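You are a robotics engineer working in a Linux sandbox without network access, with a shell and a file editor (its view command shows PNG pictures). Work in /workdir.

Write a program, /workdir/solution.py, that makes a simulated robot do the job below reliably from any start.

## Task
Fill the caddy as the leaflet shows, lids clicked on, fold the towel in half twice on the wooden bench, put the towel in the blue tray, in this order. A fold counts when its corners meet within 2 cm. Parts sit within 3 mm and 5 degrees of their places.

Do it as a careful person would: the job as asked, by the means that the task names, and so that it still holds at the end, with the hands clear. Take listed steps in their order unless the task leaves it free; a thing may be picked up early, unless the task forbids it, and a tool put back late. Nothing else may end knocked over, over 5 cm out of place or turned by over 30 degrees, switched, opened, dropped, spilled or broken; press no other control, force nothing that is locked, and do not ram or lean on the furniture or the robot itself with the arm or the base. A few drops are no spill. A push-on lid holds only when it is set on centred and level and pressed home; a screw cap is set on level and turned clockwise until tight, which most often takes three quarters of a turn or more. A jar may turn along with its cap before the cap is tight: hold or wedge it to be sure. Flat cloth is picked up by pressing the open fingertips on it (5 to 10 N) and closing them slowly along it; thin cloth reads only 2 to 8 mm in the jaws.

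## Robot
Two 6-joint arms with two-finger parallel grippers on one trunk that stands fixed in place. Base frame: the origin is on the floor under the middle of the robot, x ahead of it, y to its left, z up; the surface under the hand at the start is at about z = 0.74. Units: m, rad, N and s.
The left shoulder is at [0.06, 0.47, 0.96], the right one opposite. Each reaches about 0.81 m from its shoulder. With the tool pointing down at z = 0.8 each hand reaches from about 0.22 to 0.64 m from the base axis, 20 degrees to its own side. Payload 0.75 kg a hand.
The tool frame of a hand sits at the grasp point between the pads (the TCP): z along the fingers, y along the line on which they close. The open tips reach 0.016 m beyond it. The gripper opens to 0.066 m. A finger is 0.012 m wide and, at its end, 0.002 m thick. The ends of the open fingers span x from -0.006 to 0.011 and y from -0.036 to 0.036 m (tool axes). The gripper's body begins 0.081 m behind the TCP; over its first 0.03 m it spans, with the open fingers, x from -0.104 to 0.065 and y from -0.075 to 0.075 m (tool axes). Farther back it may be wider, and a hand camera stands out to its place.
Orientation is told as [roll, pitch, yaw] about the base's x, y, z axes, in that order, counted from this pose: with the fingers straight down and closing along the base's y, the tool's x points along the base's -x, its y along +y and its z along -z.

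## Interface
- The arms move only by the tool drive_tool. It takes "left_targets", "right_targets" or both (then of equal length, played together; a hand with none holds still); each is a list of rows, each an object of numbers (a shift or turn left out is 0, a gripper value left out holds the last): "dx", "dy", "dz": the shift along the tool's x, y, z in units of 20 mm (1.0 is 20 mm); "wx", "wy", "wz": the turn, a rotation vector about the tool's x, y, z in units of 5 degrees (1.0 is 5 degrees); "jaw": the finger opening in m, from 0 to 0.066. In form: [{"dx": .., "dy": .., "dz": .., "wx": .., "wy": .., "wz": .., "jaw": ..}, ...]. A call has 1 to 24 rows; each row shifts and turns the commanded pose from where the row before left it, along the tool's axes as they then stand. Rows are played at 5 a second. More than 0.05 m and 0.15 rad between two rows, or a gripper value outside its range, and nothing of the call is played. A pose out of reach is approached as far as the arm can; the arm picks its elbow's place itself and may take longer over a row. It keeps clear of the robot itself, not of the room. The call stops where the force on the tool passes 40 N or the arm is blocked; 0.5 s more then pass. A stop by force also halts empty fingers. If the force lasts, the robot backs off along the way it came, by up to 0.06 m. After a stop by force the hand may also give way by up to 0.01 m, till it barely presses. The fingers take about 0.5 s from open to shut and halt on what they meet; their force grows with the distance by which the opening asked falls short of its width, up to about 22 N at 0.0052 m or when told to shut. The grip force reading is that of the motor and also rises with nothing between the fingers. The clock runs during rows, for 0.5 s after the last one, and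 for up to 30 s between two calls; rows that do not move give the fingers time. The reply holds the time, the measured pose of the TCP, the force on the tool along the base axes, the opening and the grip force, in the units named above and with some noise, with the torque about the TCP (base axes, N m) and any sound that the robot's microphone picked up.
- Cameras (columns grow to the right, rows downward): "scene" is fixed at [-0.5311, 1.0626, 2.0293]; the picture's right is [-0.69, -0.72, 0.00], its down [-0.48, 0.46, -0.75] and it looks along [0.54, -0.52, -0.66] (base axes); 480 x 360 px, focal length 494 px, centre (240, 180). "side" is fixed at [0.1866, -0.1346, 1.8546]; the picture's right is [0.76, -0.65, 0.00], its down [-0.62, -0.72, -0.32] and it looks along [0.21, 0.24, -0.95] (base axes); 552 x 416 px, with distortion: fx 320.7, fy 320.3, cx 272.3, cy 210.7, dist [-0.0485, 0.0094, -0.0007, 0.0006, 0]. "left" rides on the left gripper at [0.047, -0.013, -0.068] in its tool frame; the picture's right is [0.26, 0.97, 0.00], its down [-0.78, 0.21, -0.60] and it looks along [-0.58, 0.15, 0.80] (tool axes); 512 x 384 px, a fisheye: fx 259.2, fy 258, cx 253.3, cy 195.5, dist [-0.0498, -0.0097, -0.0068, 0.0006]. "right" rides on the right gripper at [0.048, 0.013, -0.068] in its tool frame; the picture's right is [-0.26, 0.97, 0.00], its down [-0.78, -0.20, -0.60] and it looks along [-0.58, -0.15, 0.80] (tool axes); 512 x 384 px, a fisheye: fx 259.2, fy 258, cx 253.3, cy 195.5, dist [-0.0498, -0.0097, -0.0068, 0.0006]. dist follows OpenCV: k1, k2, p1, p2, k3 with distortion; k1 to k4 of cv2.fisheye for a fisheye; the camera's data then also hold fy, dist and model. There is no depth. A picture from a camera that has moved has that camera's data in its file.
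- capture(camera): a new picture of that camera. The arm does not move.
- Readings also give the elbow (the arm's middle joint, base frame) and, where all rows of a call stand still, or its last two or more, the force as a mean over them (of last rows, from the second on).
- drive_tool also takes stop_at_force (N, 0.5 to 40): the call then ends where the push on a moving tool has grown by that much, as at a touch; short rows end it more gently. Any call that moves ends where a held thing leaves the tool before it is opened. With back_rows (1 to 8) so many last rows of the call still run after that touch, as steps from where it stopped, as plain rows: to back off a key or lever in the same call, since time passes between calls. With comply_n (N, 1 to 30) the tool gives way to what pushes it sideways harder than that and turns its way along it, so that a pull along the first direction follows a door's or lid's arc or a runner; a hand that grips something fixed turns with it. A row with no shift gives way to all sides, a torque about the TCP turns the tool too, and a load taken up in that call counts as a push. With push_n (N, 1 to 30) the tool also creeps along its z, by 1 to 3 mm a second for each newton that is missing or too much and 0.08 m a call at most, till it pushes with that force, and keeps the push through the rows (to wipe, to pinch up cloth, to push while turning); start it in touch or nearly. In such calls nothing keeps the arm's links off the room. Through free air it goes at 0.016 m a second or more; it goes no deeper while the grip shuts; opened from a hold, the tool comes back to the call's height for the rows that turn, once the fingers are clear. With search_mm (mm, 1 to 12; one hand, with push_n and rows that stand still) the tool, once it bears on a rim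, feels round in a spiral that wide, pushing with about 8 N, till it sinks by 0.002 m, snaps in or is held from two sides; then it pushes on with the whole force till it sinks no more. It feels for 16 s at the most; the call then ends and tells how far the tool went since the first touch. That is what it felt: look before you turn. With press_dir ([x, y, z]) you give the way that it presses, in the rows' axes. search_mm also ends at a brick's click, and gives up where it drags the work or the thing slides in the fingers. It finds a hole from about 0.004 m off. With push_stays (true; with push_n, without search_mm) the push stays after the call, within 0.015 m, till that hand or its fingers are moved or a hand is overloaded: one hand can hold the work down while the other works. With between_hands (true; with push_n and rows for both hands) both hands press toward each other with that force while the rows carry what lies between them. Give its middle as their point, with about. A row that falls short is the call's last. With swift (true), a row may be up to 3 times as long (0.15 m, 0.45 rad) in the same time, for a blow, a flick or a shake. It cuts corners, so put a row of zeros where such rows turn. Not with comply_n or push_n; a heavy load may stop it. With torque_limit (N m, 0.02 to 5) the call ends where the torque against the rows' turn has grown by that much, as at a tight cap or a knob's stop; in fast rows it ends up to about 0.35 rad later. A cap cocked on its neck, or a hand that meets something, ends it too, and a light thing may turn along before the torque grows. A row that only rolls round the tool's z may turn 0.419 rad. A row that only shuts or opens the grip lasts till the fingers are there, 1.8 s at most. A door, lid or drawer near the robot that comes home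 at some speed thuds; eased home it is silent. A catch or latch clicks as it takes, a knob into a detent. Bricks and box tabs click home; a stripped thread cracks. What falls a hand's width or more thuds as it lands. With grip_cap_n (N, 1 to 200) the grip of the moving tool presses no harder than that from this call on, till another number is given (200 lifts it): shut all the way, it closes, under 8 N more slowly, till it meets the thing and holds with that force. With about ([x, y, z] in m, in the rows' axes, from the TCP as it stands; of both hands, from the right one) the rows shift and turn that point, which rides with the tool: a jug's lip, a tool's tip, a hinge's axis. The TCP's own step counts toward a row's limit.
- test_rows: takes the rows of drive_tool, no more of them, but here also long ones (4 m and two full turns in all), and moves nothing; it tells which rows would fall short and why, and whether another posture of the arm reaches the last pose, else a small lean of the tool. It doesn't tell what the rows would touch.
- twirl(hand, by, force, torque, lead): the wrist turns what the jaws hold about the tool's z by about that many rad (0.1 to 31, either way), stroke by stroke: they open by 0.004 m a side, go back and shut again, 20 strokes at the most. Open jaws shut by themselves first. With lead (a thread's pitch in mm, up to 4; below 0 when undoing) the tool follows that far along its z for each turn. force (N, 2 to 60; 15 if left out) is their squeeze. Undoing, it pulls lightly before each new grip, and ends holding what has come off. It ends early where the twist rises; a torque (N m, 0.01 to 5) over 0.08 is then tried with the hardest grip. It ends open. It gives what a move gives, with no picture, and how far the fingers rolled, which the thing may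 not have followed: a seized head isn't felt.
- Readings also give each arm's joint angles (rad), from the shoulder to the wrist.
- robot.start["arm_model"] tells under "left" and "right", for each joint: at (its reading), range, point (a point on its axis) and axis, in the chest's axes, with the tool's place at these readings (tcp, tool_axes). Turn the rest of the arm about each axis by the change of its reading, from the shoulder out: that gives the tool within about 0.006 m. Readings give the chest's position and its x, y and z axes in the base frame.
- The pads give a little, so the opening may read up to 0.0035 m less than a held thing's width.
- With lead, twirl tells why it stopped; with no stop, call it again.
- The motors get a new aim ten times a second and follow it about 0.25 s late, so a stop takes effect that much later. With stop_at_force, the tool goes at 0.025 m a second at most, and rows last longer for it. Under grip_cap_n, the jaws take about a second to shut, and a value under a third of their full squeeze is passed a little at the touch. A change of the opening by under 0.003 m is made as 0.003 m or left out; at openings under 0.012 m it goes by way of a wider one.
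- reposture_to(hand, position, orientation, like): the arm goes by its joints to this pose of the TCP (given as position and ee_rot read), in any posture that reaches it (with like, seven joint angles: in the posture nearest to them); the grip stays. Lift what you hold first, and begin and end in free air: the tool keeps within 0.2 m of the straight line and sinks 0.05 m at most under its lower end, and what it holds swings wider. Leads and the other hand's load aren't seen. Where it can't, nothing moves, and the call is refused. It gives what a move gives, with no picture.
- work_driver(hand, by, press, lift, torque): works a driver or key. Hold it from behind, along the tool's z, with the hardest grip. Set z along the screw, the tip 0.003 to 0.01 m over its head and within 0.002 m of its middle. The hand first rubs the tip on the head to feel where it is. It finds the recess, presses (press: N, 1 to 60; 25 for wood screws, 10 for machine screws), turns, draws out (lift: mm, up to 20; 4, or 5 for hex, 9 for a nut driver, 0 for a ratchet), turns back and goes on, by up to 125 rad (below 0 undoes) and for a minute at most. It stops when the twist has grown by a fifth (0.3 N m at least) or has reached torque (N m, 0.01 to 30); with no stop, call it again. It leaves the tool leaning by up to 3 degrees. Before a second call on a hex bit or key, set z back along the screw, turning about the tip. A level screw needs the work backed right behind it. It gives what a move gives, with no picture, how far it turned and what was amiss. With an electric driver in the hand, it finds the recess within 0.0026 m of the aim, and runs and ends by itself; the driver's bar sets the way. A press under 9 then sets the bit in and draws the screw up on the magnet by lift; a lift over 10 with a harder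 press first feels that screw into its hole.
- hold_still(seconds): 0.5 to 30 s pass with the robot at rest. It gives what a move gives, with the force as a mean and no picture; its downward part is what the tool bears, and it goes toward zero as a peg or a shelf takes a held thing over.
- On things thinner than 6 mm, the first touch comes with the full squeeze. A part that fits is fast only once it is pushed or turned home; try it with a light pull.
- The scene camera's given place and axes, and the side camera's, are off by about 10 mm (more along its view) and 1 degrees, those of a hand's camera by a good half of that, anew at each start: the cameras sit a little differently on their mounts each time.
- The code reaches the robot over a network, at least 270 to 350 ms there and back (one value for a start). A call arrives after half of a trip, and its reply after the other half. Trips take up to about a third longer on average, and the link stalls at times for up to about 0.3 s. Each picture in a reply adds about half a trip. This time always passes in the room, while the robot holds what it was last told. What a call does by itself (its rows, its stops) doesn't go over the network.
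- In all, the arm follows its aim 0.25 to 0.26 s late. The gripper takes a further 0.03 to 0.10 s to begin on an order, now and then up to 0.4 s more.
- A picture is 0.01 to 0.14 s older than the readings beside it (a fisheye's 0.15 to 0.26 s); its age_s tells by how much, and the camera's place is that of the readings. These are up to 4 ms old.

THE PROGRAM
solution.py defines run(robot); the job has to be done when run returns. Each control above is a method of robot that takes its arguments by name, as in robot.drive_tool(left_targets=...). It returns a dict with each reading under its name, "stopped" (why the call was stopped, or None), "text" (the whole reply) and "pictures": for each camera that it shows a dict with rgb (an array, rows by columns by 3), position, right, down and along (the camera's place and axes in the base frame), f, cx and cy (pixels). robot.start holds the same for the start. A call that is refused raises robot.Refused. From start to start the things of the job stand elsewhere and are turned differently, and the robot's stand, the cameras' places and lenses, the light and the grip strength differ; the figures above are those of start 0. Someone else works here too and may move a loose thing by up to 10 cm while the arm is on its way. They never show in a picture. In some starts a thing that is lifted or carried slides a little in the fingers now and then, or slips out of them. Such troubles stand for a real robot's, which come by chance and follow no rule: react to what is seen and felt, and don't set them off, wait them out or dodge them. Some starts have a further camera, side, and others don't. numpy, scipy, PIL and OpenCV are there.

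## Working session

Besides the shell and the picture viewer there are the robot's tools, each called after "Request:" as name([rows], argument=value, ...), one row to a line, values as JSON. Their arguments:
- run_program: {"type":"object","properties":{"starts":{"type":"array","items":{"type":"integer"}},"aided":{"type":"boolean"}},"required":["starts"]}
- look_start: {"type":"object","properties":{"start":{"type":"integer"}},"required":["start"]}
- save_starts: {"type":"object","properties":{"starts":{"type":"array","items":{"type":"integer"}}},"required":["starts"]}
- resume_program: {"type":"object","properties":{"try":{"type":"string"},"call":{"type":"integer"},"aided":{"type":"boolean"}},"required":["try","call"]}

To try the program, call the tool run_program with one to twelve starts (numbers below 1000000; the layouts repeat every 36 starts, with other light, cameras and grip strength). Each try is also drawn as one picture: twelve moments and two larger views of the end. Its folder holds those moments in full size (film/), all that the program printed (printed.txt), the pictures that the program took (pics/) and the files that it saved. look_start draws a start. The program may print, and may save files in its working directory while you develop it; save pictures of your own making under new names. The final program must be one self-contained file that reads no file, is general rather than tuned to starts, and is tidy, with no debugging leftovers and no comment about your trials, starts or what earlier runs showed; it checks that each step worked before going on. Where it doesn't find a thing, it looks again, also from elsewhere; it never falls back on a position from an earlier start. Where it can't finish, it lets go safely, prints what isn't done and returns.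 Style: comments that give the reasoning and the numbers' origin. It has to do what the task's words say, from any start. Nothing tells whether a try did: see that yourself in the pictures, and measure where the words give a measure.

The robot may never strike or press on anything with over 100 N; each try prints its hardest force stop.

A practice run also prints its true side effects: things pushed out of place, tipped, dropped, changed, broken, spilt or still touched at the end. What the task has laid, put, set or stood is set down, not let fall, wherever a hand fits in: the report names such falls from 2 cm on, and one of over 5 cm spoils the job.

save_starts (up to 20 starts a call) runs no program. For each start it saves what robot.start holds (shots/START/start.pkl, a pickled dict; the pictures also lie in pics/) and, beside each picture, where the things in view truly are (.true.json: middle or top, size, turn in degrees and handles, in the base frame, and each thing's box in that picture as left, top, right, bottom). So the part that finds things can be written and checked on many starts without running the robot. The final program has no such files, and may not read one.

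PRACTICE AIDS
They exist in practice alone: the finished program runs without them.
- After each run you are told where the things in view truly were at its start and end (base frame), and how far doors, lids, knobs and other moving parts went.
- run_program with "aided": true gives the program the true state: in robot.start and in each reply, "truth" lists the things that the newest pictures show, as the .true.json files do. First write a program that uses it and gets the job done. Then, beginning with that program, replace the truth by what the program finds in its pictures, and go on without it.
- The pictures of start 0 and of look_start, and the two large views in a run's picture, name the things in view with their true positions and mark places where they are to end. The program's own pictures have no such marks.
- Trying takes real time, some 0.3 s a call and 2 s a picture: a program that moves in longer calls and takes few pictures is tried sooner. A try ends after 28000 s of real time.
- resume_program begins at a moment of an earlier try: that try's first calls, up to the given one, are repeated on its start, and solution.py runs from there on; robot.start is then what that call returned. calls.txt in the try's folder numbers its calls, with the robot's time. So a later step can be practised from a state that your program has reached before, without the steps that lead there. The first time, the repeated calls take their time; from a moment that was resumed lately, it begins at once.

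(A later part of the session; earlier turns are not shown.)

```bash
cd /workdir; cat src/e_clothsee.py; cat dev/x.py; cat dev/sol_all.py; cat dev/build.py
```

```text
# ---------------------------------------------------------------- seeing the towel and the tray

TOWEL = np.array([0.32, 0.46])      # spread out, along x and y
TRAY = np.array([0.286, 0.216])     # outside of its rim
TRAY_RIM, TRAY_FLOOR = 0.77, 0.745


class Patch:
    """A level rectangle: its middle, the bearing of its first side, and its size."""

    def __init__(self, middle, bearing, size):
        self.middle, self.bearing, self.size = middle, bearing, np.array(size)
        self.ways = np.array([along(bearing), along(bearing + 90 * DEG)])

    def grid(self, step):
        first, second = (np.arange(-round(side / step / 2), round(side / step / 2) + 1) * step for side in self.size)
        return self.middle + first[:, None, None] * self.ways[0] + second[:, None] * self.ways[1]

    def holds(self, points, margin):
        return (np.abs((points - self.middle) @ self.ways.T) < self.size / 2 + margin).all(-1)


def tray_evidence(view):
    """1 where the view shows the tray's blue, -1 elsewhere."""
    return np.where((view.tint[..., 0] < -0.36) & (view.tint[..., 1] > 0.6), 1.0, -1.0)


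def cloth_evidence(view):
    """1 where the view shows cloth, whose white and red are both bluer than wood; -1 on wood or the tray."""
    red, blue, light = np.moveaxis(view.tint, -1, 0)
    evidence = np.where(light > -1.1, np.clip((blue - 0.17) / 0.1, -1, 1), 0)
    return np.where(tray_evidence(view) > 0, -1, evidence)


def tray_or_cloth_evidence(view):
    return np.maximum(tray_evidence(view), cloth_evidence(view))


def find_patch(views, evidence, guess, slack, swing):
    """The rectangle near the guess that is best filled with the evidence and best framed by its lack."""
    step, frame = 0.003, 5
    images = [evidence(view) for view in views]
    inner = tuple(np.round(guess.size[::-1] / step).astype(int) // 2 * 2 + 1)
    outer = tuple(side + 2 * frame for side in inner)
    best = None
    for bearing in guess.bearing + np.arange(-swing, swing + 1e-6, 1.5 * DEG):
        points = Patch(guess.middle, bearing, guess.size + 2 * (slack + frame * step)).grid(step)
        votes = np.clip(sum(view.at(points, image) for view, image in zip(views, images)), -1, 1)
        inside, whole = (cv2.boxFilter(votes, -1, box, normalize=False, borderType=cv2.BORDER_CONSTANT)
                         for box in (inner, outer))
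        filled = inside / np.prod(inner)
        score = filled - 0.5 * (whole - inside) / (np.prod(outer) - np.prod(inner))
        cell = np.unravel_index(np.argmax(score), score.shape)
        if best is None or score[cell] > best[0]:
            best = score[cell], filled[cell], Patch(points[cell], bearing, guess.size)
    return best[2] if best[1] > 0.45 else None


def cloth_end(view, point, way, expected, slack=0.035):
    """How far the cloth reaches from the point along that way; None unless its edge shows against the ground."""
    reach = np.arange(expected - slack, expected + slack, 0.001)
    points = point + reach[:, None, None] * way + np.linspace(-0.012, 0.012, 9)[:, None] * np.cross(UP, way)
    profile = view.at(points, cloth_evidence(view)).mean(1)
    drop = np.convolve(profile, np.repeat([-1, 1], 8) / 16, 'valid')     # over 8 mm on either side
    if drop.max() < 0.6:
        return None
    return reach[np.argmax(drop) + 8] - 0.0005


def halfway(view, point, way, length):
    """The point moved along that way to halfway between the cloth's two edges; None if neither shows."""
    ahead, behind = (cloth_end(view, point, sign * way, length / 2) for sign in (1, -1))
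    shifts = [sign * (end - length / 2) for sign, end in ((1, ahead), (-1, behind)) if end is not None]
    return point + way * np.mean(shifts) if shifts else None


def same_spot(far_view, point, near_view):
    """Where the near view shows the bit of cloth that the far view shows at this point, by its checks.

    The checks repeat every 40 mm, so the search stays within 16 mm.
    """
    span, size = 16, 0.11
    pattern = []
    for view, side in ((far_view, size), (near_view, size + span / 500)):
        points = Patch(point, 0.0, (side, side)).grid(0.001)
        cloth = view.at(points, cloth_evidence(view)) > 0.5
        if cloth.mean() < 0.15:
            return None
        red = np.minimum(view.at(points, view.tint[..., 0]), 0.35)
        pattern.append(np.where(cloth, red - red[cloth].mean(), 0).astype(np.float32))
    match = cv2.matchTemplate(pattern[1], pattern[0], cv2.TM_CCORR_NORMED)
    cell = np.array(np.unravel_index(np.argmax(match), match.shape))
    same_spot.debug = match.max(), cell - span  #D
    if match.max() < 0.25 or np.abs(cell - span).max() == span:
        return None
    return point + np.r_[cell - span, 0] / 1000


def cloth_corner(view, guess, bearing, slack, covered=None):
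    """The cloth's corner near the guess that points between this bearing and its left; None if none shows.

    Cloth within the patch covered doesn't count, as it may belong to a layer below.
    """
    inner, outer = 22, 10   # mm of cloth within the corner and of wood round it
    points = Patch(at_height(guess, BENCH_Z + 0.002), bearing, [2 * (slack + inner / 1000)] * 2).grid(0.001)
    votes = view.at(points, cloth_evidence(view))
    if covered is not None:
        votes = np.where(covered.holds(points, 0.004), np.minimum(votes, 0), votes)
    beyond = np.mgrid[-inner:inner + 1, -inner:inner + 1].max(0)
    inside, ring = beyond <= 0, (beyond > 0) & (beyond <= outer)
    kernel = (inside / inside.sum() - ring / ring.sum()) / 2
    score = cv2.matchTemplate(votes.astype(np.float32), kernel.astype(np.float32), cv2.TM_CCORR)
    row, column = np.unravel_index(np.argmax(score), score.shape)
    cloth_corner.q = score.max()  #D
    return points[row + inner, column + inner] if score.max() > 0.6 else None     # a straight edge scores 0.55


def lies_in(view, tray):
    """Whether the view shows a folded towel's worth of cloth in the tray, and next to none round it."""
    points = Patch(tray.middle, tray.bearing, tray.size + 0.08).grid(0.002)
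    cloth = view.at(points, cloth_evidence(view)) > 0.5
    inside = tray.holds(points, 0.012)      # what stands up against a wall shows beyond it
    print('in tray',cloth[inside].sum()*0.002**2/(TOWEL.prod()/4),cloth[~inside].sum()/cloth[inside].sum())  #D
    return cloth[inside].sum() * 0.002 ** 2 > 0.6 * TOWEL.prod() / 4 and cloth[~inside].sum() < 0.1 * cloth[inside].sum()
# experiment harness: final modules plus logging
import sys,os,glob,pickle; sys.path[:0]=['/workdir/dev']
import numpy as np
np.set_printoptions(precision=4, suppress=True, linewidth=200)
for f in sorted(glob.glob('/workdir/src/[a-z]_*.py')): exec(compile(open(f).read(),f,'exec'),globals())
def startno(): return int(os.getcwd().split('start')[-1].split('_')[0])
class Spy:
    def __init__(s,robot):
        s.r=robot; s.start=robot.start; s.Refused=robot.Refused; s.log=[]; s.pics=[]; s.last=robot.start; s.tag=''; s.truth=robot.start.get('truth')
        sys.stdout=open('out.txt','w',buffering=1)
    def __getattr__(s,name):
        def f(**kw):
            r=getattr(s.r,name)(**kw); s.log.append(dict(name=name,kw=kw,reply={k:v for k,v in r.items() if k!='pictures'})); s.truth=r.get('truth')
            if 'left_position' in r: s.last=r
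            if name=='capture':
                p=dict(r['pictures'][kw['camera']]); p.update(cam=kw['camera'],tag=s.tag,truth=r.get('truth'),reading={k:v for k,v in s.last.items() if k not in('pictures','truth','text')},call=len(s.log)); s.pics.append(p)
            if r.get('stopped'): print(f'[{len(s.log)}] STOPPED',r['stopped'])
            for l in r['text'].split('\n'):
                if 'heard' in l or 'short' in l: print(f'[{len(s.log)}]',l[:200])
            return r
        return f
    def save(s): pickle.dump(dict(start=s.start,log=s.log,pics=s.pics),open('log.pkl','wb'))
    def thing(s,name): return [t for t in s.truth or [] if t['name']==name]
def show(rig,arm,tag=''):
    print(f"[{len(rig.robot.log)}] t={rig.robot.last['t']} {tag} {arm.name[0]} p={arm.position} e={((arm.position-arm.goal[0])*1000).round(1)} eR={np.degrees(turn_of(arm.axes@arm.goal[1].T)).round(1)} F={arm.force} jaw={arm.opening}")
def log_towel(rig,tag,cam='scene'):
    sp=rig.robot; sp.tag=tag; sp.capture(camera=cam); t=sp.thing('towel')
    if not t: print(tag,'towel not seen'); return
    t=t[0]; C=np.array(t['own_corners']); d=lambda i,j:int(1000*np.linalg.norm(C[i]-C[j]))
    print(f'[{len(sp.log)}]',tag,'corners',(C*1000).round().astype(int).tolist(),'top',t['top_z'],'open',t['lies_open'],'d01',d(0,1),'d23',d(2,3),'d03',d(0,3),'d12',d(1,2),{k:v for k,v in t.items() if k not in('name','centre','corners','own_corners','top_z','lies_open','box')} or ''); return C
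def snap(rig,tag,*arms):
    C=log_towel(rig,tag)
    for a in arms: rig.look(a)
    return C
def tell(rig,tag,s,q,T=None):
    T=[t for t in (T or rig.robot.truth or []) if s.name in t['name'] and 'centre' in t]; txt=''
    if T:
        h=getattr(s,'height',0.03 if s.name=='caddy' else 0.265); c=s.world(UP*h/2); t=min(T,key=lambda t:np.linalg.norm(t['centre']-c))
        txt=f"err {((c-t['centre'])*1000).round(1)} true {t['centre']} tilt {t.get('tilt')}"+''.join(f' {k}={v}' for k,v in t.items() if k not in('name','centre','size','yaw','tilt','foot_top_z','box'))
    print(f'[{len(rig.robot.log)}] {tag} {s.name} q={q:.2f} tilt={np.degrees(s.axes[:2,2]).round(1)}',txt)
exec(open('/workdir/dev/x.py').read())
whole=run
def run(robot):
    sp=Spy(robot)
    try: whole(sp)
    finally: sp.save()
import glob,re,sys
s=''.join(open(f).read() for f in sorted(glob.glob('/workdir/src/[a-z]_*.py')))
s=''.join(l for l in s.splitlines(True) if not l.rstrip().endswith('#D'))
compile(s,'solution.py','exec'); open(sys.argv[1] if len(sys.argv)>1 else '/workdir/solution.py','w').write(s); print(len(s.splitlines()),'lines; longest',max(map(len,s.splitlines())))
```

```bash
cd /workdir; cat src/a_base.py
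```

```text
import copy
import functools
import math

import cv2
import numpy as np
from scipy.optimize import least_squares
from scipy.spatial.transform import Rotation

DEG = math.pi / 180
UP = np.array([0.0, 0.0, 1.0])
BENCH_Z = 0.74
OPEN = 0.066    # widest opening of the jaws
TIP = 0.016     # the fingertips reach this far beyond the TCP
TOOL_DOWN = np.diag([-1.0, 1.0, -1.0])
SIDE = {'left': 1, 'right': -1}


class Trouble(Exception):
    """A step cannot be finished; the text says why."""


# ---------------------------------------------------------------- geometry

def turn(vector):
    return cv2.Rodrigues(np.array(vector, float))[0]


def turns(vectors):
    return Rotation.from_rotvec(vectors).as_matrix()


def turn_of(matrix):
    return Rotation.from_matrix(matrix).as_rotvec()


def about_z(angle):
    return turn(UP * angle)


def along(angle):
    return np.array([math.cos(angle), math.sin(angle), 0.0])


def angle_of(vector):
    return math.atan2(vector[1], vector[0])


def wrap(angle, period=2 * math.pi):
    return (angle + period / 2) % period - period / 2


def unit(vector):
    return vector / (np.linalg.norm(vector, axis=-1, keepdims=True) + 1e-12)


def either(found, expected):
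    return expected if found is None else found


def at_height(point, z):
    return np.array([point[0], point[1], z])


def tool_axes(yaw=0.0, lean=0.0, towards=None):
    """Fingers down and turned by yaw, then leaned so that they point towards that bearing."""
    towards = yaw if towards is None else towards
    return turn(np.cross(along(towards), UP) * lean) @ about_z(yaw) @ TOOL_DOWN


def between(first, last, count, jaw):
    """So many rows (position, axes, jaw) that lead evenly from one pose to the other."""
    twist = turn_of(last[1] @ first[1].T)
    return [(first[0] + (last[0] - first[0]) * t, turn(twist * t) @ first[1], jaw)
            for t in np.arange(1, count + 1) / count]


class Camera:
    """A hand camera (OpenCV's fisheye model) at a place."""

    def __init__(self, lens, position, axes):
        self.lens, self.position, self.axes = lens, position, axes
        self.focal = np.array([lens['f'], lens['fy']])
        self.centre = np.array([lens['cx'], lens['cy']])

    def moved(self, shift=0.0, twist=(0.0, 0.0, 0.0)):
        return Camera(self.lens, self.position + shift, turn(twist) @ self.axes)

    def _stretch(self, angle):
        square, k = np.minimum(angle, 1.35) ** 2, self.lens['dist']   # the series fails past 1.35 rad
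        return 1 + square * (k[0] + square * (k[1] + square * (k[2] + square * k[3])))

    def project(self, points):
        local = (points - self.position) @ self.axes
        radius = np.hypot(local[..., 0], local[..., 1]) + 1e-12
        angle = np.arctan2(radius, local[..., 2])
        return local[..., :2] * (angle * self._stretch(angle) / radius)[..., None] * self.focal + self.centre

    def rays(self, pixels):
        flat = (np.asarray(pixels, float) - self.centre) / self.focal
        angle = radius = np.linalg.norm(flat, axis=-1, keepdims=True) + 1e-12
        for _ in range(10):
            angle = radius / self._stretch(angle)
        return np.concatenate([flat * np.sin(angle) / radius, np.cos(angle)], -1) @ self.axes.T

    def on_plane(self, pixels, z=BENCH_Z):
        rays = self.rays(pixels)
        return self.position + rays * (z - self.position[2]) / np.minimum(rays[..., 2:], -1e-3)


def sample(image, pixels, border=cv2.BORDER_REPLICATE):
    """The image's values at these pixel places (any array of them), interpolated."""
    flat = np.asarray(pixels, np.float32).reshape(-1, 2)
    count = len(flat)
    rows = np.resize(flat, (count // 1000 + 1, 1000, 2))    # remap takes under 32767 a side
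    values = cv2.remap(image, rows, None, cv2.INTER_LINEAR, borderMode=border)
    return values.reshape(-1, *image.shape[2:])[:count].reshape(pixels.shape[:-1] + image.shape[2:])


def fill_hull(mask, pixels, value=1):
    corners = np.round(np.clip(pixels, -3000, 3000) * 8).astype(np.int32).reshape(-1, 2)
    cv2.fillConvexPoly(mask, cv2.convexHull(corners), value, shift=3)


def grow(mask, pixels):
    """The mask widened by so many pixels, or narrowed if the number is negative."""
    disc = cv2.getStructuringElement(cv2.MORPH_ELLIPSE, (2 * abs(pixels) + 1,) * 2)
    return (cv2.dilate if pixels > 0 else cv2.erode)(mask.astype(np.uint8), disc) > 0


# ---------------------------------------------------------------- the gripper as its own camera sees it

def finger_edges():
    """Points and directions along the outline of the open fingers' ends, and each one's side."""
    corners = np.array([[[8.61, 1, 16], [14.67, 14.03, -14]],       # mm, tool axes, from the pad's face;
                        [[8.61, 0, 16], [-1.31, 0, 16]],            # measured in the hand cameras' pictures
                        [[-1.31, 0, 16], [-11.78, 2.75, -14]]]) / 1000 + [0, OPEN / 2, 0]
    steps = np.linspace(0.15, 0.85, 9)[:, None]
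    points = np.vstack([a + (b - a) * steps for a, b in corners])
    ways = np.repeat(unit(corners[:, 1] - corners[:, 0]) * [[-1], [1], [1]], len(steps), 0)
    mirror = [1, -1, 1]
    return np.vstack([points * mirror, points]), np.vstack([ways * mirror, ways]), np.repeat([-1, 1], len(points))


def find_mount(picture, side):
    """The camera's true place on the gripper (tool axes), from the black fingers' outline."""
    axes = np.array([[0.256 * side, 0.967, 0], [-0.776, 0.205 * side, -0.596], [-0.576, 0.153 * side, 0.803]]).T
    told = Camera(picture, np.array([0.0475, -0.0126 * side, -0.0685]), Rotation.from_matrix(axes).as_matrix())
    light = cv2.GaussianBlur(picture['rgb'].astype(np.float32), (0, 0), 0.7).max(-1)
    points, ways, sides = finger_edges()

    def outline(x):
        camera = told.moved(x[:3], x[3:])
        pixels = camera.project(points)
        tangent = unit(camera.project(points + ways * 1e-3) - pixels)
        return pixels, tangent[:, ::-1] * [-1, 1] * sides[:, None]

    # Mounts are off by 5 mm or so, which is many pixels at this range: search a grid first.
    grid = np.mgrid[-20:21:2, -20:21:2, -24:25:3].reshape(3, -1).T / 1000
    normals = outline(np.zeros(6))[1][::2]
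    pixels = told.project(points[::2] - grid[:, None])
    soft = np.log(cv2.GaussianBlur(light, (0, 0), 1.5) + 15)
    contrast = sample(soft, pixels + 4 * normals) - sample(soft, pixels - 4 * normals)
    x = np.r_[grid[np.argmax(contrast.sum(1))], 0, 0, 0]
    for span in (8, 4, 2):
        pixels, normals = outline(x)
        steps = np.arange(-span - 1.5, span + 1.51, 0.25)
        profile = sample(light, pixels[:, None] + normals[:, None] * steps[:, None])
        rise = (profile[:, 6:] - profile[:, :-6]) / (profile[:, :-6] + 60) ** 0.3
        found = pixels + normals * steps[3:-3][np.argmax(rise, 1), None]
        x = least_squares(lambda x: np.r_[((outline(x)[0] - found) * normals).sum(1), x[:3] * 43, x[3:] * 250],
                          x, loss='soft_l1', x_scale=1e-3).x
    return told.moved(x[:3], x[3:])


# Sections through a finger from its tip back: z, x from and to, y from and to (mm, from the pad's face).
FINGER = np.array([[16, -1.5, 8.7, 0, 1.5], [-14, -12, 14.8, 2, 14.2], [-42, -21, 25, 5, 29], [-70, -30, 27, 8, 40]])


def finger_sections(opening):
    """Corners of the sections of both fingers (finger, section, corner, xyz) in tool axes."""
    one = np.array([[[x, y + opening * 500, z] for x in (x0, x1) for y in (y0, y1)] for z, x0, x1, y0, y1 in FINGER])
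    return np.array([one, one * [1, -1, 1]]) / 1000


def hidden_pixels(mount, opening, shape):
    """Where a hand camera sees its own fingers, or nothing as the lens's circle ends."""
    mask = np.zeros(shape, np.uint8)
    for finger in finger_sections(opening):
        for a, b in zip(finger, finger[1:]):
            for t in (0, 0.25, 0.5, 0.75):
                fill_hull(mask, mount.project(np.vstack([a + (b - a) * t, a + (b - a) * (t + 0.25)])))
    rows, columns = np.indices(shape)
    return (mask > 0) | (np.hypot(columns - mount.centre[0], rows - mount.centre[1]) > 0.96 * mount.focal[0])


# ---------------------------------------------------------------- the arms

# Friction holds a joint until its command is this far ahead (measured by stepping to and fro).
PLAY = np.array([0.27, 0.40, 0.30, 0.08, 0.06, 0.22]) * DEG
SHOULDER_PLAY = 1.25 * DEG      # for each metre of reach, as the shoulder's friction grows with its load
STIFFNESS = np.array([250, 250, 227, 100, 70, 70])    # N m per rad, measured by pressing on the bench
LOWEST_ELBOW = np.array([0.302, 0.047])     # out and up from the shoulder at that joint's end (from the arm's model)
FOREARM = 0.30
SPARE_REACH = 0.018     # kept for droop and control


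def camera_place(picture):
    axes = np.array([picture['right'], picture['down'], picture['along']]).T
    return np.array(picture['position']), Rotation.from_matrix(axes).as_matrix()


def step_between(first, second):
    """The shift and the turn from one pose to the other, in the axes of the first."""
    return first[1].T @ (second[0] - first[0]), turn_of(first[1].T @ second[1])


def as_row(shift, twist):
    return dict(zip(('dx', 'dy', 'dz', 'wx', 'wy', 'wz'), map(float, (*(shift / 0.02), *(twist / (5 * DEG))))))


class Arm:
    """One arm: its kinematics, its last readings and what is known about their error."""

    def __init__(self, robot, name):
        start = robot.start
        self.robot, self.name, self.side = robot, name, SIDE[name]
        self.shoulder = np.array([0.06, 0.47 * self.side, 0.96])
        model = start['arm_model'][name]
        self.real = [i for i, axis in enumerate(model['axis']) if np.linalg.norm(axis) > 0.5]   # one is a dummy
        self.joint_axes, self.joint_points, self.zero, self.limits = (
            np.array(model[key], float)[self.real] for key in ('axis', 'point', 'at', 'range'))
        chest = np.array(start['chest position'])
        self.joint_points += chest
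        self.tool = np.array(model['tcp']) + chest, Rotation.from_matrix(np.array(model['tool_axes']).T).as_matrix()
        self.hand_length = np.linalg.norm(np.cross(self.tool[0] - self.joint_points[4], self.joint_axes[4]))
        self.mount = find_mount(start['pictures'][name], self.side)
        self.wrist_error = np.zeros(3)
        self.wood = None
        self.read(start)
        position, axes = camera_place(start['pictures'][name])
        self.from_camera = axes.T @ (self.reading[0] - position), axes.T @ self.reading[1]
        self.jaw, self.droop = OPEN, np.zeros(6)
        self.halt()
        self.command = self.reading[0], TOOL_DOWN    # the hands start out told to point straight down

    def read(self, reply):
        def value(key):
            return np.array(reply[f'{self.name}_{key}'], float)
        self.reading = value('position'), Rotation.from_euler('xyz', value('ee_rot')).as_matrix() @ TOOL_DOWN
        self.joints, self.force = value('joint angles')[self.real], value('contact_force')
        self.opening = float(value('opening'))

    def read_camera(self, picture):
        """A picture tells the newest pose; the arm creeps on for a moment after a move."""
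        position, axes = camera_place(picture)
        self.reading = position + axes @ self.from_camera[0], axes @ self.from_camera[1]

    def forward(self, joints):
        """The tool's position, axes and Jacobian at these joint angles."""
        axes, shift, spins, pivots = np.eye(3), np.zeros(3), [], []
        for axis, point, angle in zip(self.joint_axes, self.joint_points, joints - self.zero):
            spins.append(axes @ axis)
            pivots.append(axes @ point + shift)
            step = turn(axis * angle)
            shift, axes = shift + axes @ (point - step @ point), axes @ step
        position = axes @ self.tool[0] + shift
        return position, axes @ self.tool[1], np.vstack([np.cross(spins, position - pivots).T, np.array(spins).T])

    def inverse(self, position, axes, joints):
        """Joint angles near the given ones for this pose, and whether they reach it."""
        for _ in range(30):
            here, facing, jacobian = self.forward(joints)
            error = np.r_[position - here, turn_of(axes @ facing.T)]
            if np.abs(error).max() < 2e-5:
                return joints, True
            step = np.linalg.solve(jacobian.T @ jacobian + 1e-5 * np.eye(6), jacobian.T @ error)
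            joints = joints + step / max(1.0, np.abs(step).max() / 0.4)
        return joints, False

    def wrist_axes(self, joints):
        return self.forward(joints)[2][3:, 3:].T

    def skew(self, joints):
        """The turn from the read to the true tool axes. It acts like offsets of the three wrist joints."""
        first, second, third = map(turn, self.wrist_axes(joints) * self.wrist_error[:, None])
        return first @ second @ third

    @property
    def position(self):
        return self.reading[0]

    @property
    def axes(self):
        return self.skew(self.joints) @ self.reading[1]

    def solve(self, position, axes, joints):
        """The joint readings at which the tool truly has this pose, and whether the arm gets there."""
        for _ in range(2):
            joints, reached = self.inverse(position, self.skew(joints).T @ axes, joints)
        return joints, reached

    def spare_reach(self, position, axes):
        """How much farther out the wrist could go than it is in this true pose."""
        skew = about_z(angle_of(position - self.shoulder) - angle_of(self.position - self.shoulder))
        skew = skew @ self.skew(self.joints) @ skew.T
        wrist = position - skew.T @ axes[:, 2] * self.hand_length - self.shoulder
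        wrist = np.array([math.hypot(*wrist[:2]), wrist[2]])
        if angle_of(wrist) > angle_of(LOWEST_ELBOW):
            return np.linalg.norm(LOWEST_ELBOW) + FOREARM - np.linalg.norm(wrist)
        return FOREARM - np.linalg.norm(wrist - LOWEST_ELBOW) if wrist[0] > LOWEST_ELBOW[0] else FOREARM

    def leaned(self, position, axes, way=None):
        """These axes, with the fingers leaned along that way (or outward) just enough to reach the position."""
        way = unit((position - self.shoulder) * [1, 1, 0]) if way is None else way
        for lean in np.arange(0, 60 * DEG, DEG):
            leaning = turn(np.cross(way, UP) * lean) @ axes
            if self.spare_reach(position, leaning) >= SPARE_REACH:
                break
        return leaning

    def row(self, position, axes, jaw, push=0.0):
        """The drive_tool row to this true pose, pressing down with so many newtons.

        The command leads each joint by its friction, its droop and what it gives under the push.
        """
        joints, _ = self.solve(position, axes, self.aim)
        play = np.maximum(PLAY, np.eye(6)[1] * SHOULDER_PLAY * math.hypot(*(position - self.shoulder)[:2]))
        self.lead = np.clip(self.lead + 20 * (joints - self.aim), -play, play)
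        jacobian = self.forward(joints)[2]
        extra = jacobian @ (self.lead + self.droop - push * jacobian[2] / STIFFNESS)
        steps = step_between(self.command, (position + extra[:3], turn(extra[3:]) @ self.skew(joints).T @ axes))
        # A row may step 0.05 m and 0.15 rad; what is left over goes into the next one.
        shift, twist = (step / max(1.0, np.linalg.norm(step) / most) for step, most in zip(steps, (0.049, 0.147)))
        self.command = self.command[0] + self.command[1] @ shift, self.command[1] @ turn(twist)
        self.aim, self.goal, self.jaw = joints, (position, axes), jaw
        return {**as_row(shift, twist), 'jaw': float(jaw)}

    def meets_body(self, joints):
        """Whether the robot keeps the hand out of this posture, or out of a press from it, to spare its own body."""
        position, axes, _ = self.forward(joints)
        if position[0] > 0.30:
            return False
        poses = [self.command, (np.array([0.36, position[1], 0.95]), axes), (position - [0.009, 0, 0.01], axes)]
        rows = [as_row(*step_between(*pair)) for pair in zip(poses, poses[1:])]
        return "robot's body" in self.robot.test_rows(**{f'{self.name}_targets': rows})['text']

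    def learn_droop(self):
        """In free air, whatever the joints miss their aim by is droop, unless the robot has cut a command short."""
        joints, _ = self.inverse(*self.reading, self.joints)
        missed = self.droop + self.aim - joints
        self.droop, self.aim = np.clip(missed, -3 * DEG, 3 * DEG), joints
        if (missed != self.droop).any():
            extra = self.forward(joints)[2] @ (self.lead + self.droop)
            self.command = self.reading[0] + extra[:3], turn(extra[3:]) @ self.reading[1]

    def halt(self):
        """After a stop the robot takes the measured pose as its command."""
        self.command, self.goal, self.lead = self.reading, (self.position, self.axes), np.zeros(6)
        self.aim, _ = self.inverse(*self.reading, self.joints)

    def path(self, *poses, step=0.035, jaw=None, rest=1):
        """Rows (position, axes, jaw) straight on through these poses; axes of None stay as they are."""
        position, axes = self.goal
        rows = []
        for target, facing in poses:
            twist = np.zeros(3) if facing is None else turn_of(facing @ axes.T)
            count = max(1, math.ceil(np.linalg.norm(target - position) / step), math.ceil(np.linalg.norm(twist) / 0.11))
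            rows += between((position, axes), (target, turn(twist) @ axes), count, self.jaw if jaw is None else jaw)
            position, axes, _ = rows[-1]
        return rows + rows[-1:] * rest


# ---------------------------------------------------------------- pictures

def wood_colour(colours):
    """The yellowest of the common colours on the bench: the towel, tray and leaflet are all bluer than wood."""
    blues = np.arange(-1.2, 0.4, 0.01)
    shares = np.array([np.mean(np.abs(colours[:, 1] - blue) < 0.05) for blue in blues])
    first = np.argmax(shares > min(0.12, 0.9 * shares.max()))
    blue = blues[first + np.argmax(shares[first:first + 15])]
    return np.median(colours[np.abs(colours[:, 1] - blue) < 0.08], 0)


class View:
    """A hand camera's picture with the arm's state at that moment.

    Its tint holds log(R/G), log(B/G) and the mean log brightness, all relative to the bench's wood,
    so that they don't depend on the light or on the camera's colour cast.
    """

    def __init__(self, arm, picture):
        self.arm, self.joints, self.reading, self.opening = arm, arm.joints, arm.reading, arm.opening
        self.rgb = picture['rgb']
        self.hidden = hidden_pixels(arm.mount, arm.opening, self.rgb.shape[:2])
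        self.place(arm.axes)
        logs = np.log(cv2.GaussianBlur(self.rgb.astype(np.float32), (0, 0), 0.8) + 8)
        colours = np.dstack([logs[..., 0] - logs[..., 1], logs[..., 2] - logs[..., 1], logs.mean(-1)])
        if arm.wood is None:
            bench = self.camera.project(np.mgrid[0.3:0.8:0.005, -0.58:0.6:0.005, BENCH_Z:1].reshape(3, -1).T)
            shown = sample((~self.hidden).astype(np.float32), bench, cv2.BORDER_CONSTANT) > 0.99
            arm.wood = wood_colour(sample(colours, bench[shown]))
        self.wood = arm.wood
        for width in (1.3, 1.0, 0.7):
            near = colours[(np.abs(colours - self.wood) < np.array([0.09, 0.15, 0.45]) * width).all(-1) & ~self.hidden]
            if len(near) > 3000:
                self.wood = np.median(near, 0)
        self.tint = (colours - self.wood).astype(np.float32)

    def place(self, axes):
        self.axes = axes
        mount = self.arm.mount
        self.camera = Camera(mount.lens, self.reading[0] + axes @ mount.position, axes @ mount.axes)

    def hide(self, points):
        """Leaves out what lies behind the thing that these points span."""
        mask = self.hidden.astype(np.uint8)
        fill_hull(mask, self.camera.project(points))
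        self.hidden = mask > 0

    def clear(self):
        """1 where an edge can be measured: away from the fingers and the picture's rim."""
        return np.pad(~grow(self.hidden, 3)[3:-3, 3:-3], 3).astype(np.float32)

    def smooth(self):
        return cv2.GaussianBlur(self.rgb.astype(np.float32), (0, 0), 0.7)

    def contrast(self):
        """The colour gradient's products xx, xy and yy, scaled so that faint edges count nearly as much as hard ones."""
        soft = cv2.GaussianBlur(self.smooth, (0, 0), 1.0)
        down, right = np.gradient(soft, axis=(0, 1))
        tensor = np.dstack([(a * b).sum(-1) for a, b in ((right, right), (right, down), (down, down))])
        return tensor * self.clear[..., None] / (np.sqrt(tensor[..., :1] + tensor[..., 2:]) + 3) ** 1.3

    def paints(self):
        """For each paint, 1 where it shows and -1 where it doesn't. The limits hold 98 in 100 of its pixels."""
        red, blue, light = np.moveaxis(self.tint, -1, 0)
        warm = (red > 0.14) & (red < 0.55)
        rules = {'red': red > 0.55,
                 'blue': (red < -0.12) & (blue > 0.58),
                 'yellow': (np.abs(red) < 0.14) & (blue < -0.65) & (light > -1.2),
                 'orange': warm & (blue < -0.8) & (light > blue - 0.05),
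                 'brown': warm & (blue < -0.25) & (light < np.minimum(blue - 0.05, -0.8)),
                 'white': (red > -0.36) & (red < -0.03) & (blue > 0.12) & (blue < 0.55) & (light > -0.9),
                 'caddy': (red + 0.27 * blue > 0.07) & (red < 0.4) & (np.abs(blue) < 0.5) & (light < 0.05),
                 'hollow': light < cv2.GaussianBlur(light, (0, 0), 14) - 0.1,
                 'wood': self.is_wood()}
        return {paint: np.where(rule, 1.0, -1.0) for paint, rule in rules.items()}

    def is_wood(self):
        red, blue, light = np.moveaxis(self.tint, -1, 0)
        return (np.abs(red) < 0.085) & (np.abs(blue) < 0.17) & (np.abs(light) < 0.6) & ~self.hidden

    def at(self, points, image):
        """What this image of the view holds where these points show; 0 where they cannot be seen."""
        image = np.where(self.hidden if image.ndim == 2 else self.hidden[..., None], 0, image).astype(np.float32)
        return sample(image, self.camera.project(points), cv2.BORDER_CONSTANT)


# ---------------------------------------------------------------- the robot

class Rig:
    """The robot's controls, in true poses."""

    def __init__(self, robot):
        self.robot = robot
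        self.left, self.right = self.arms = [Arm(robot, name) for name in SIDE]
        self.text = ''

    def call(self, control, **arguments):
        reply = getattr(self.robot, control)(**arguments)
        for arm in self.arms:
            arm.read(reply)
        self.text += reply['text']
        return reply

    def play(self, paths, free=True, **options):
        """Plays the arms' paths together. False if the robot stopped short."""
        self.text = ''
        length = max(map(len, paths.values()))
        for first in range(0, length, 24):
            rows = {f'{arm.name}_targets': [arm.row(*path[min(i, len(path) - 1)])
                                            for i in range(first, min(first + 24, length))]
                    for arm, path in paths.items()}
            if self.call('drive_tool', **rows, **options)['stopped'] or 'out of reach' in self.text:
                for arm in paths:
                    arm.halt()
                return False
        if free:
            for arm in paths:
                arm.learn_droop()
        return True

    def move(self, arm, *poses, step=0.035, jaw=None, rest=1, **options):
        return self.play({arm: arm.path(*poses, step=step, jaw=jaw, rest=rest)}, **options)

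    def grip(self, arms, openings):
        """Works the fingers through these openings while the arms stay as they are. False if cut short."""
        self.text = ''
        rows = [{'jaw': float(jaw)} for jaw in openings]
        stopped = self.call('drive_tool', **{f'{arm.name}_targets': rows for arm in arms})['stopped']
        for arm in arms:
            arm.jaw = rows[-1]['jaw']
            if stopped:
                arm.halt()
        return not stopped

    def look(self, arm):
        picture = self.robot.capture(camera=arm.name)['pictures'][arm.name]
        arm.read_camera(picture)
        return View(arm, picture)
```

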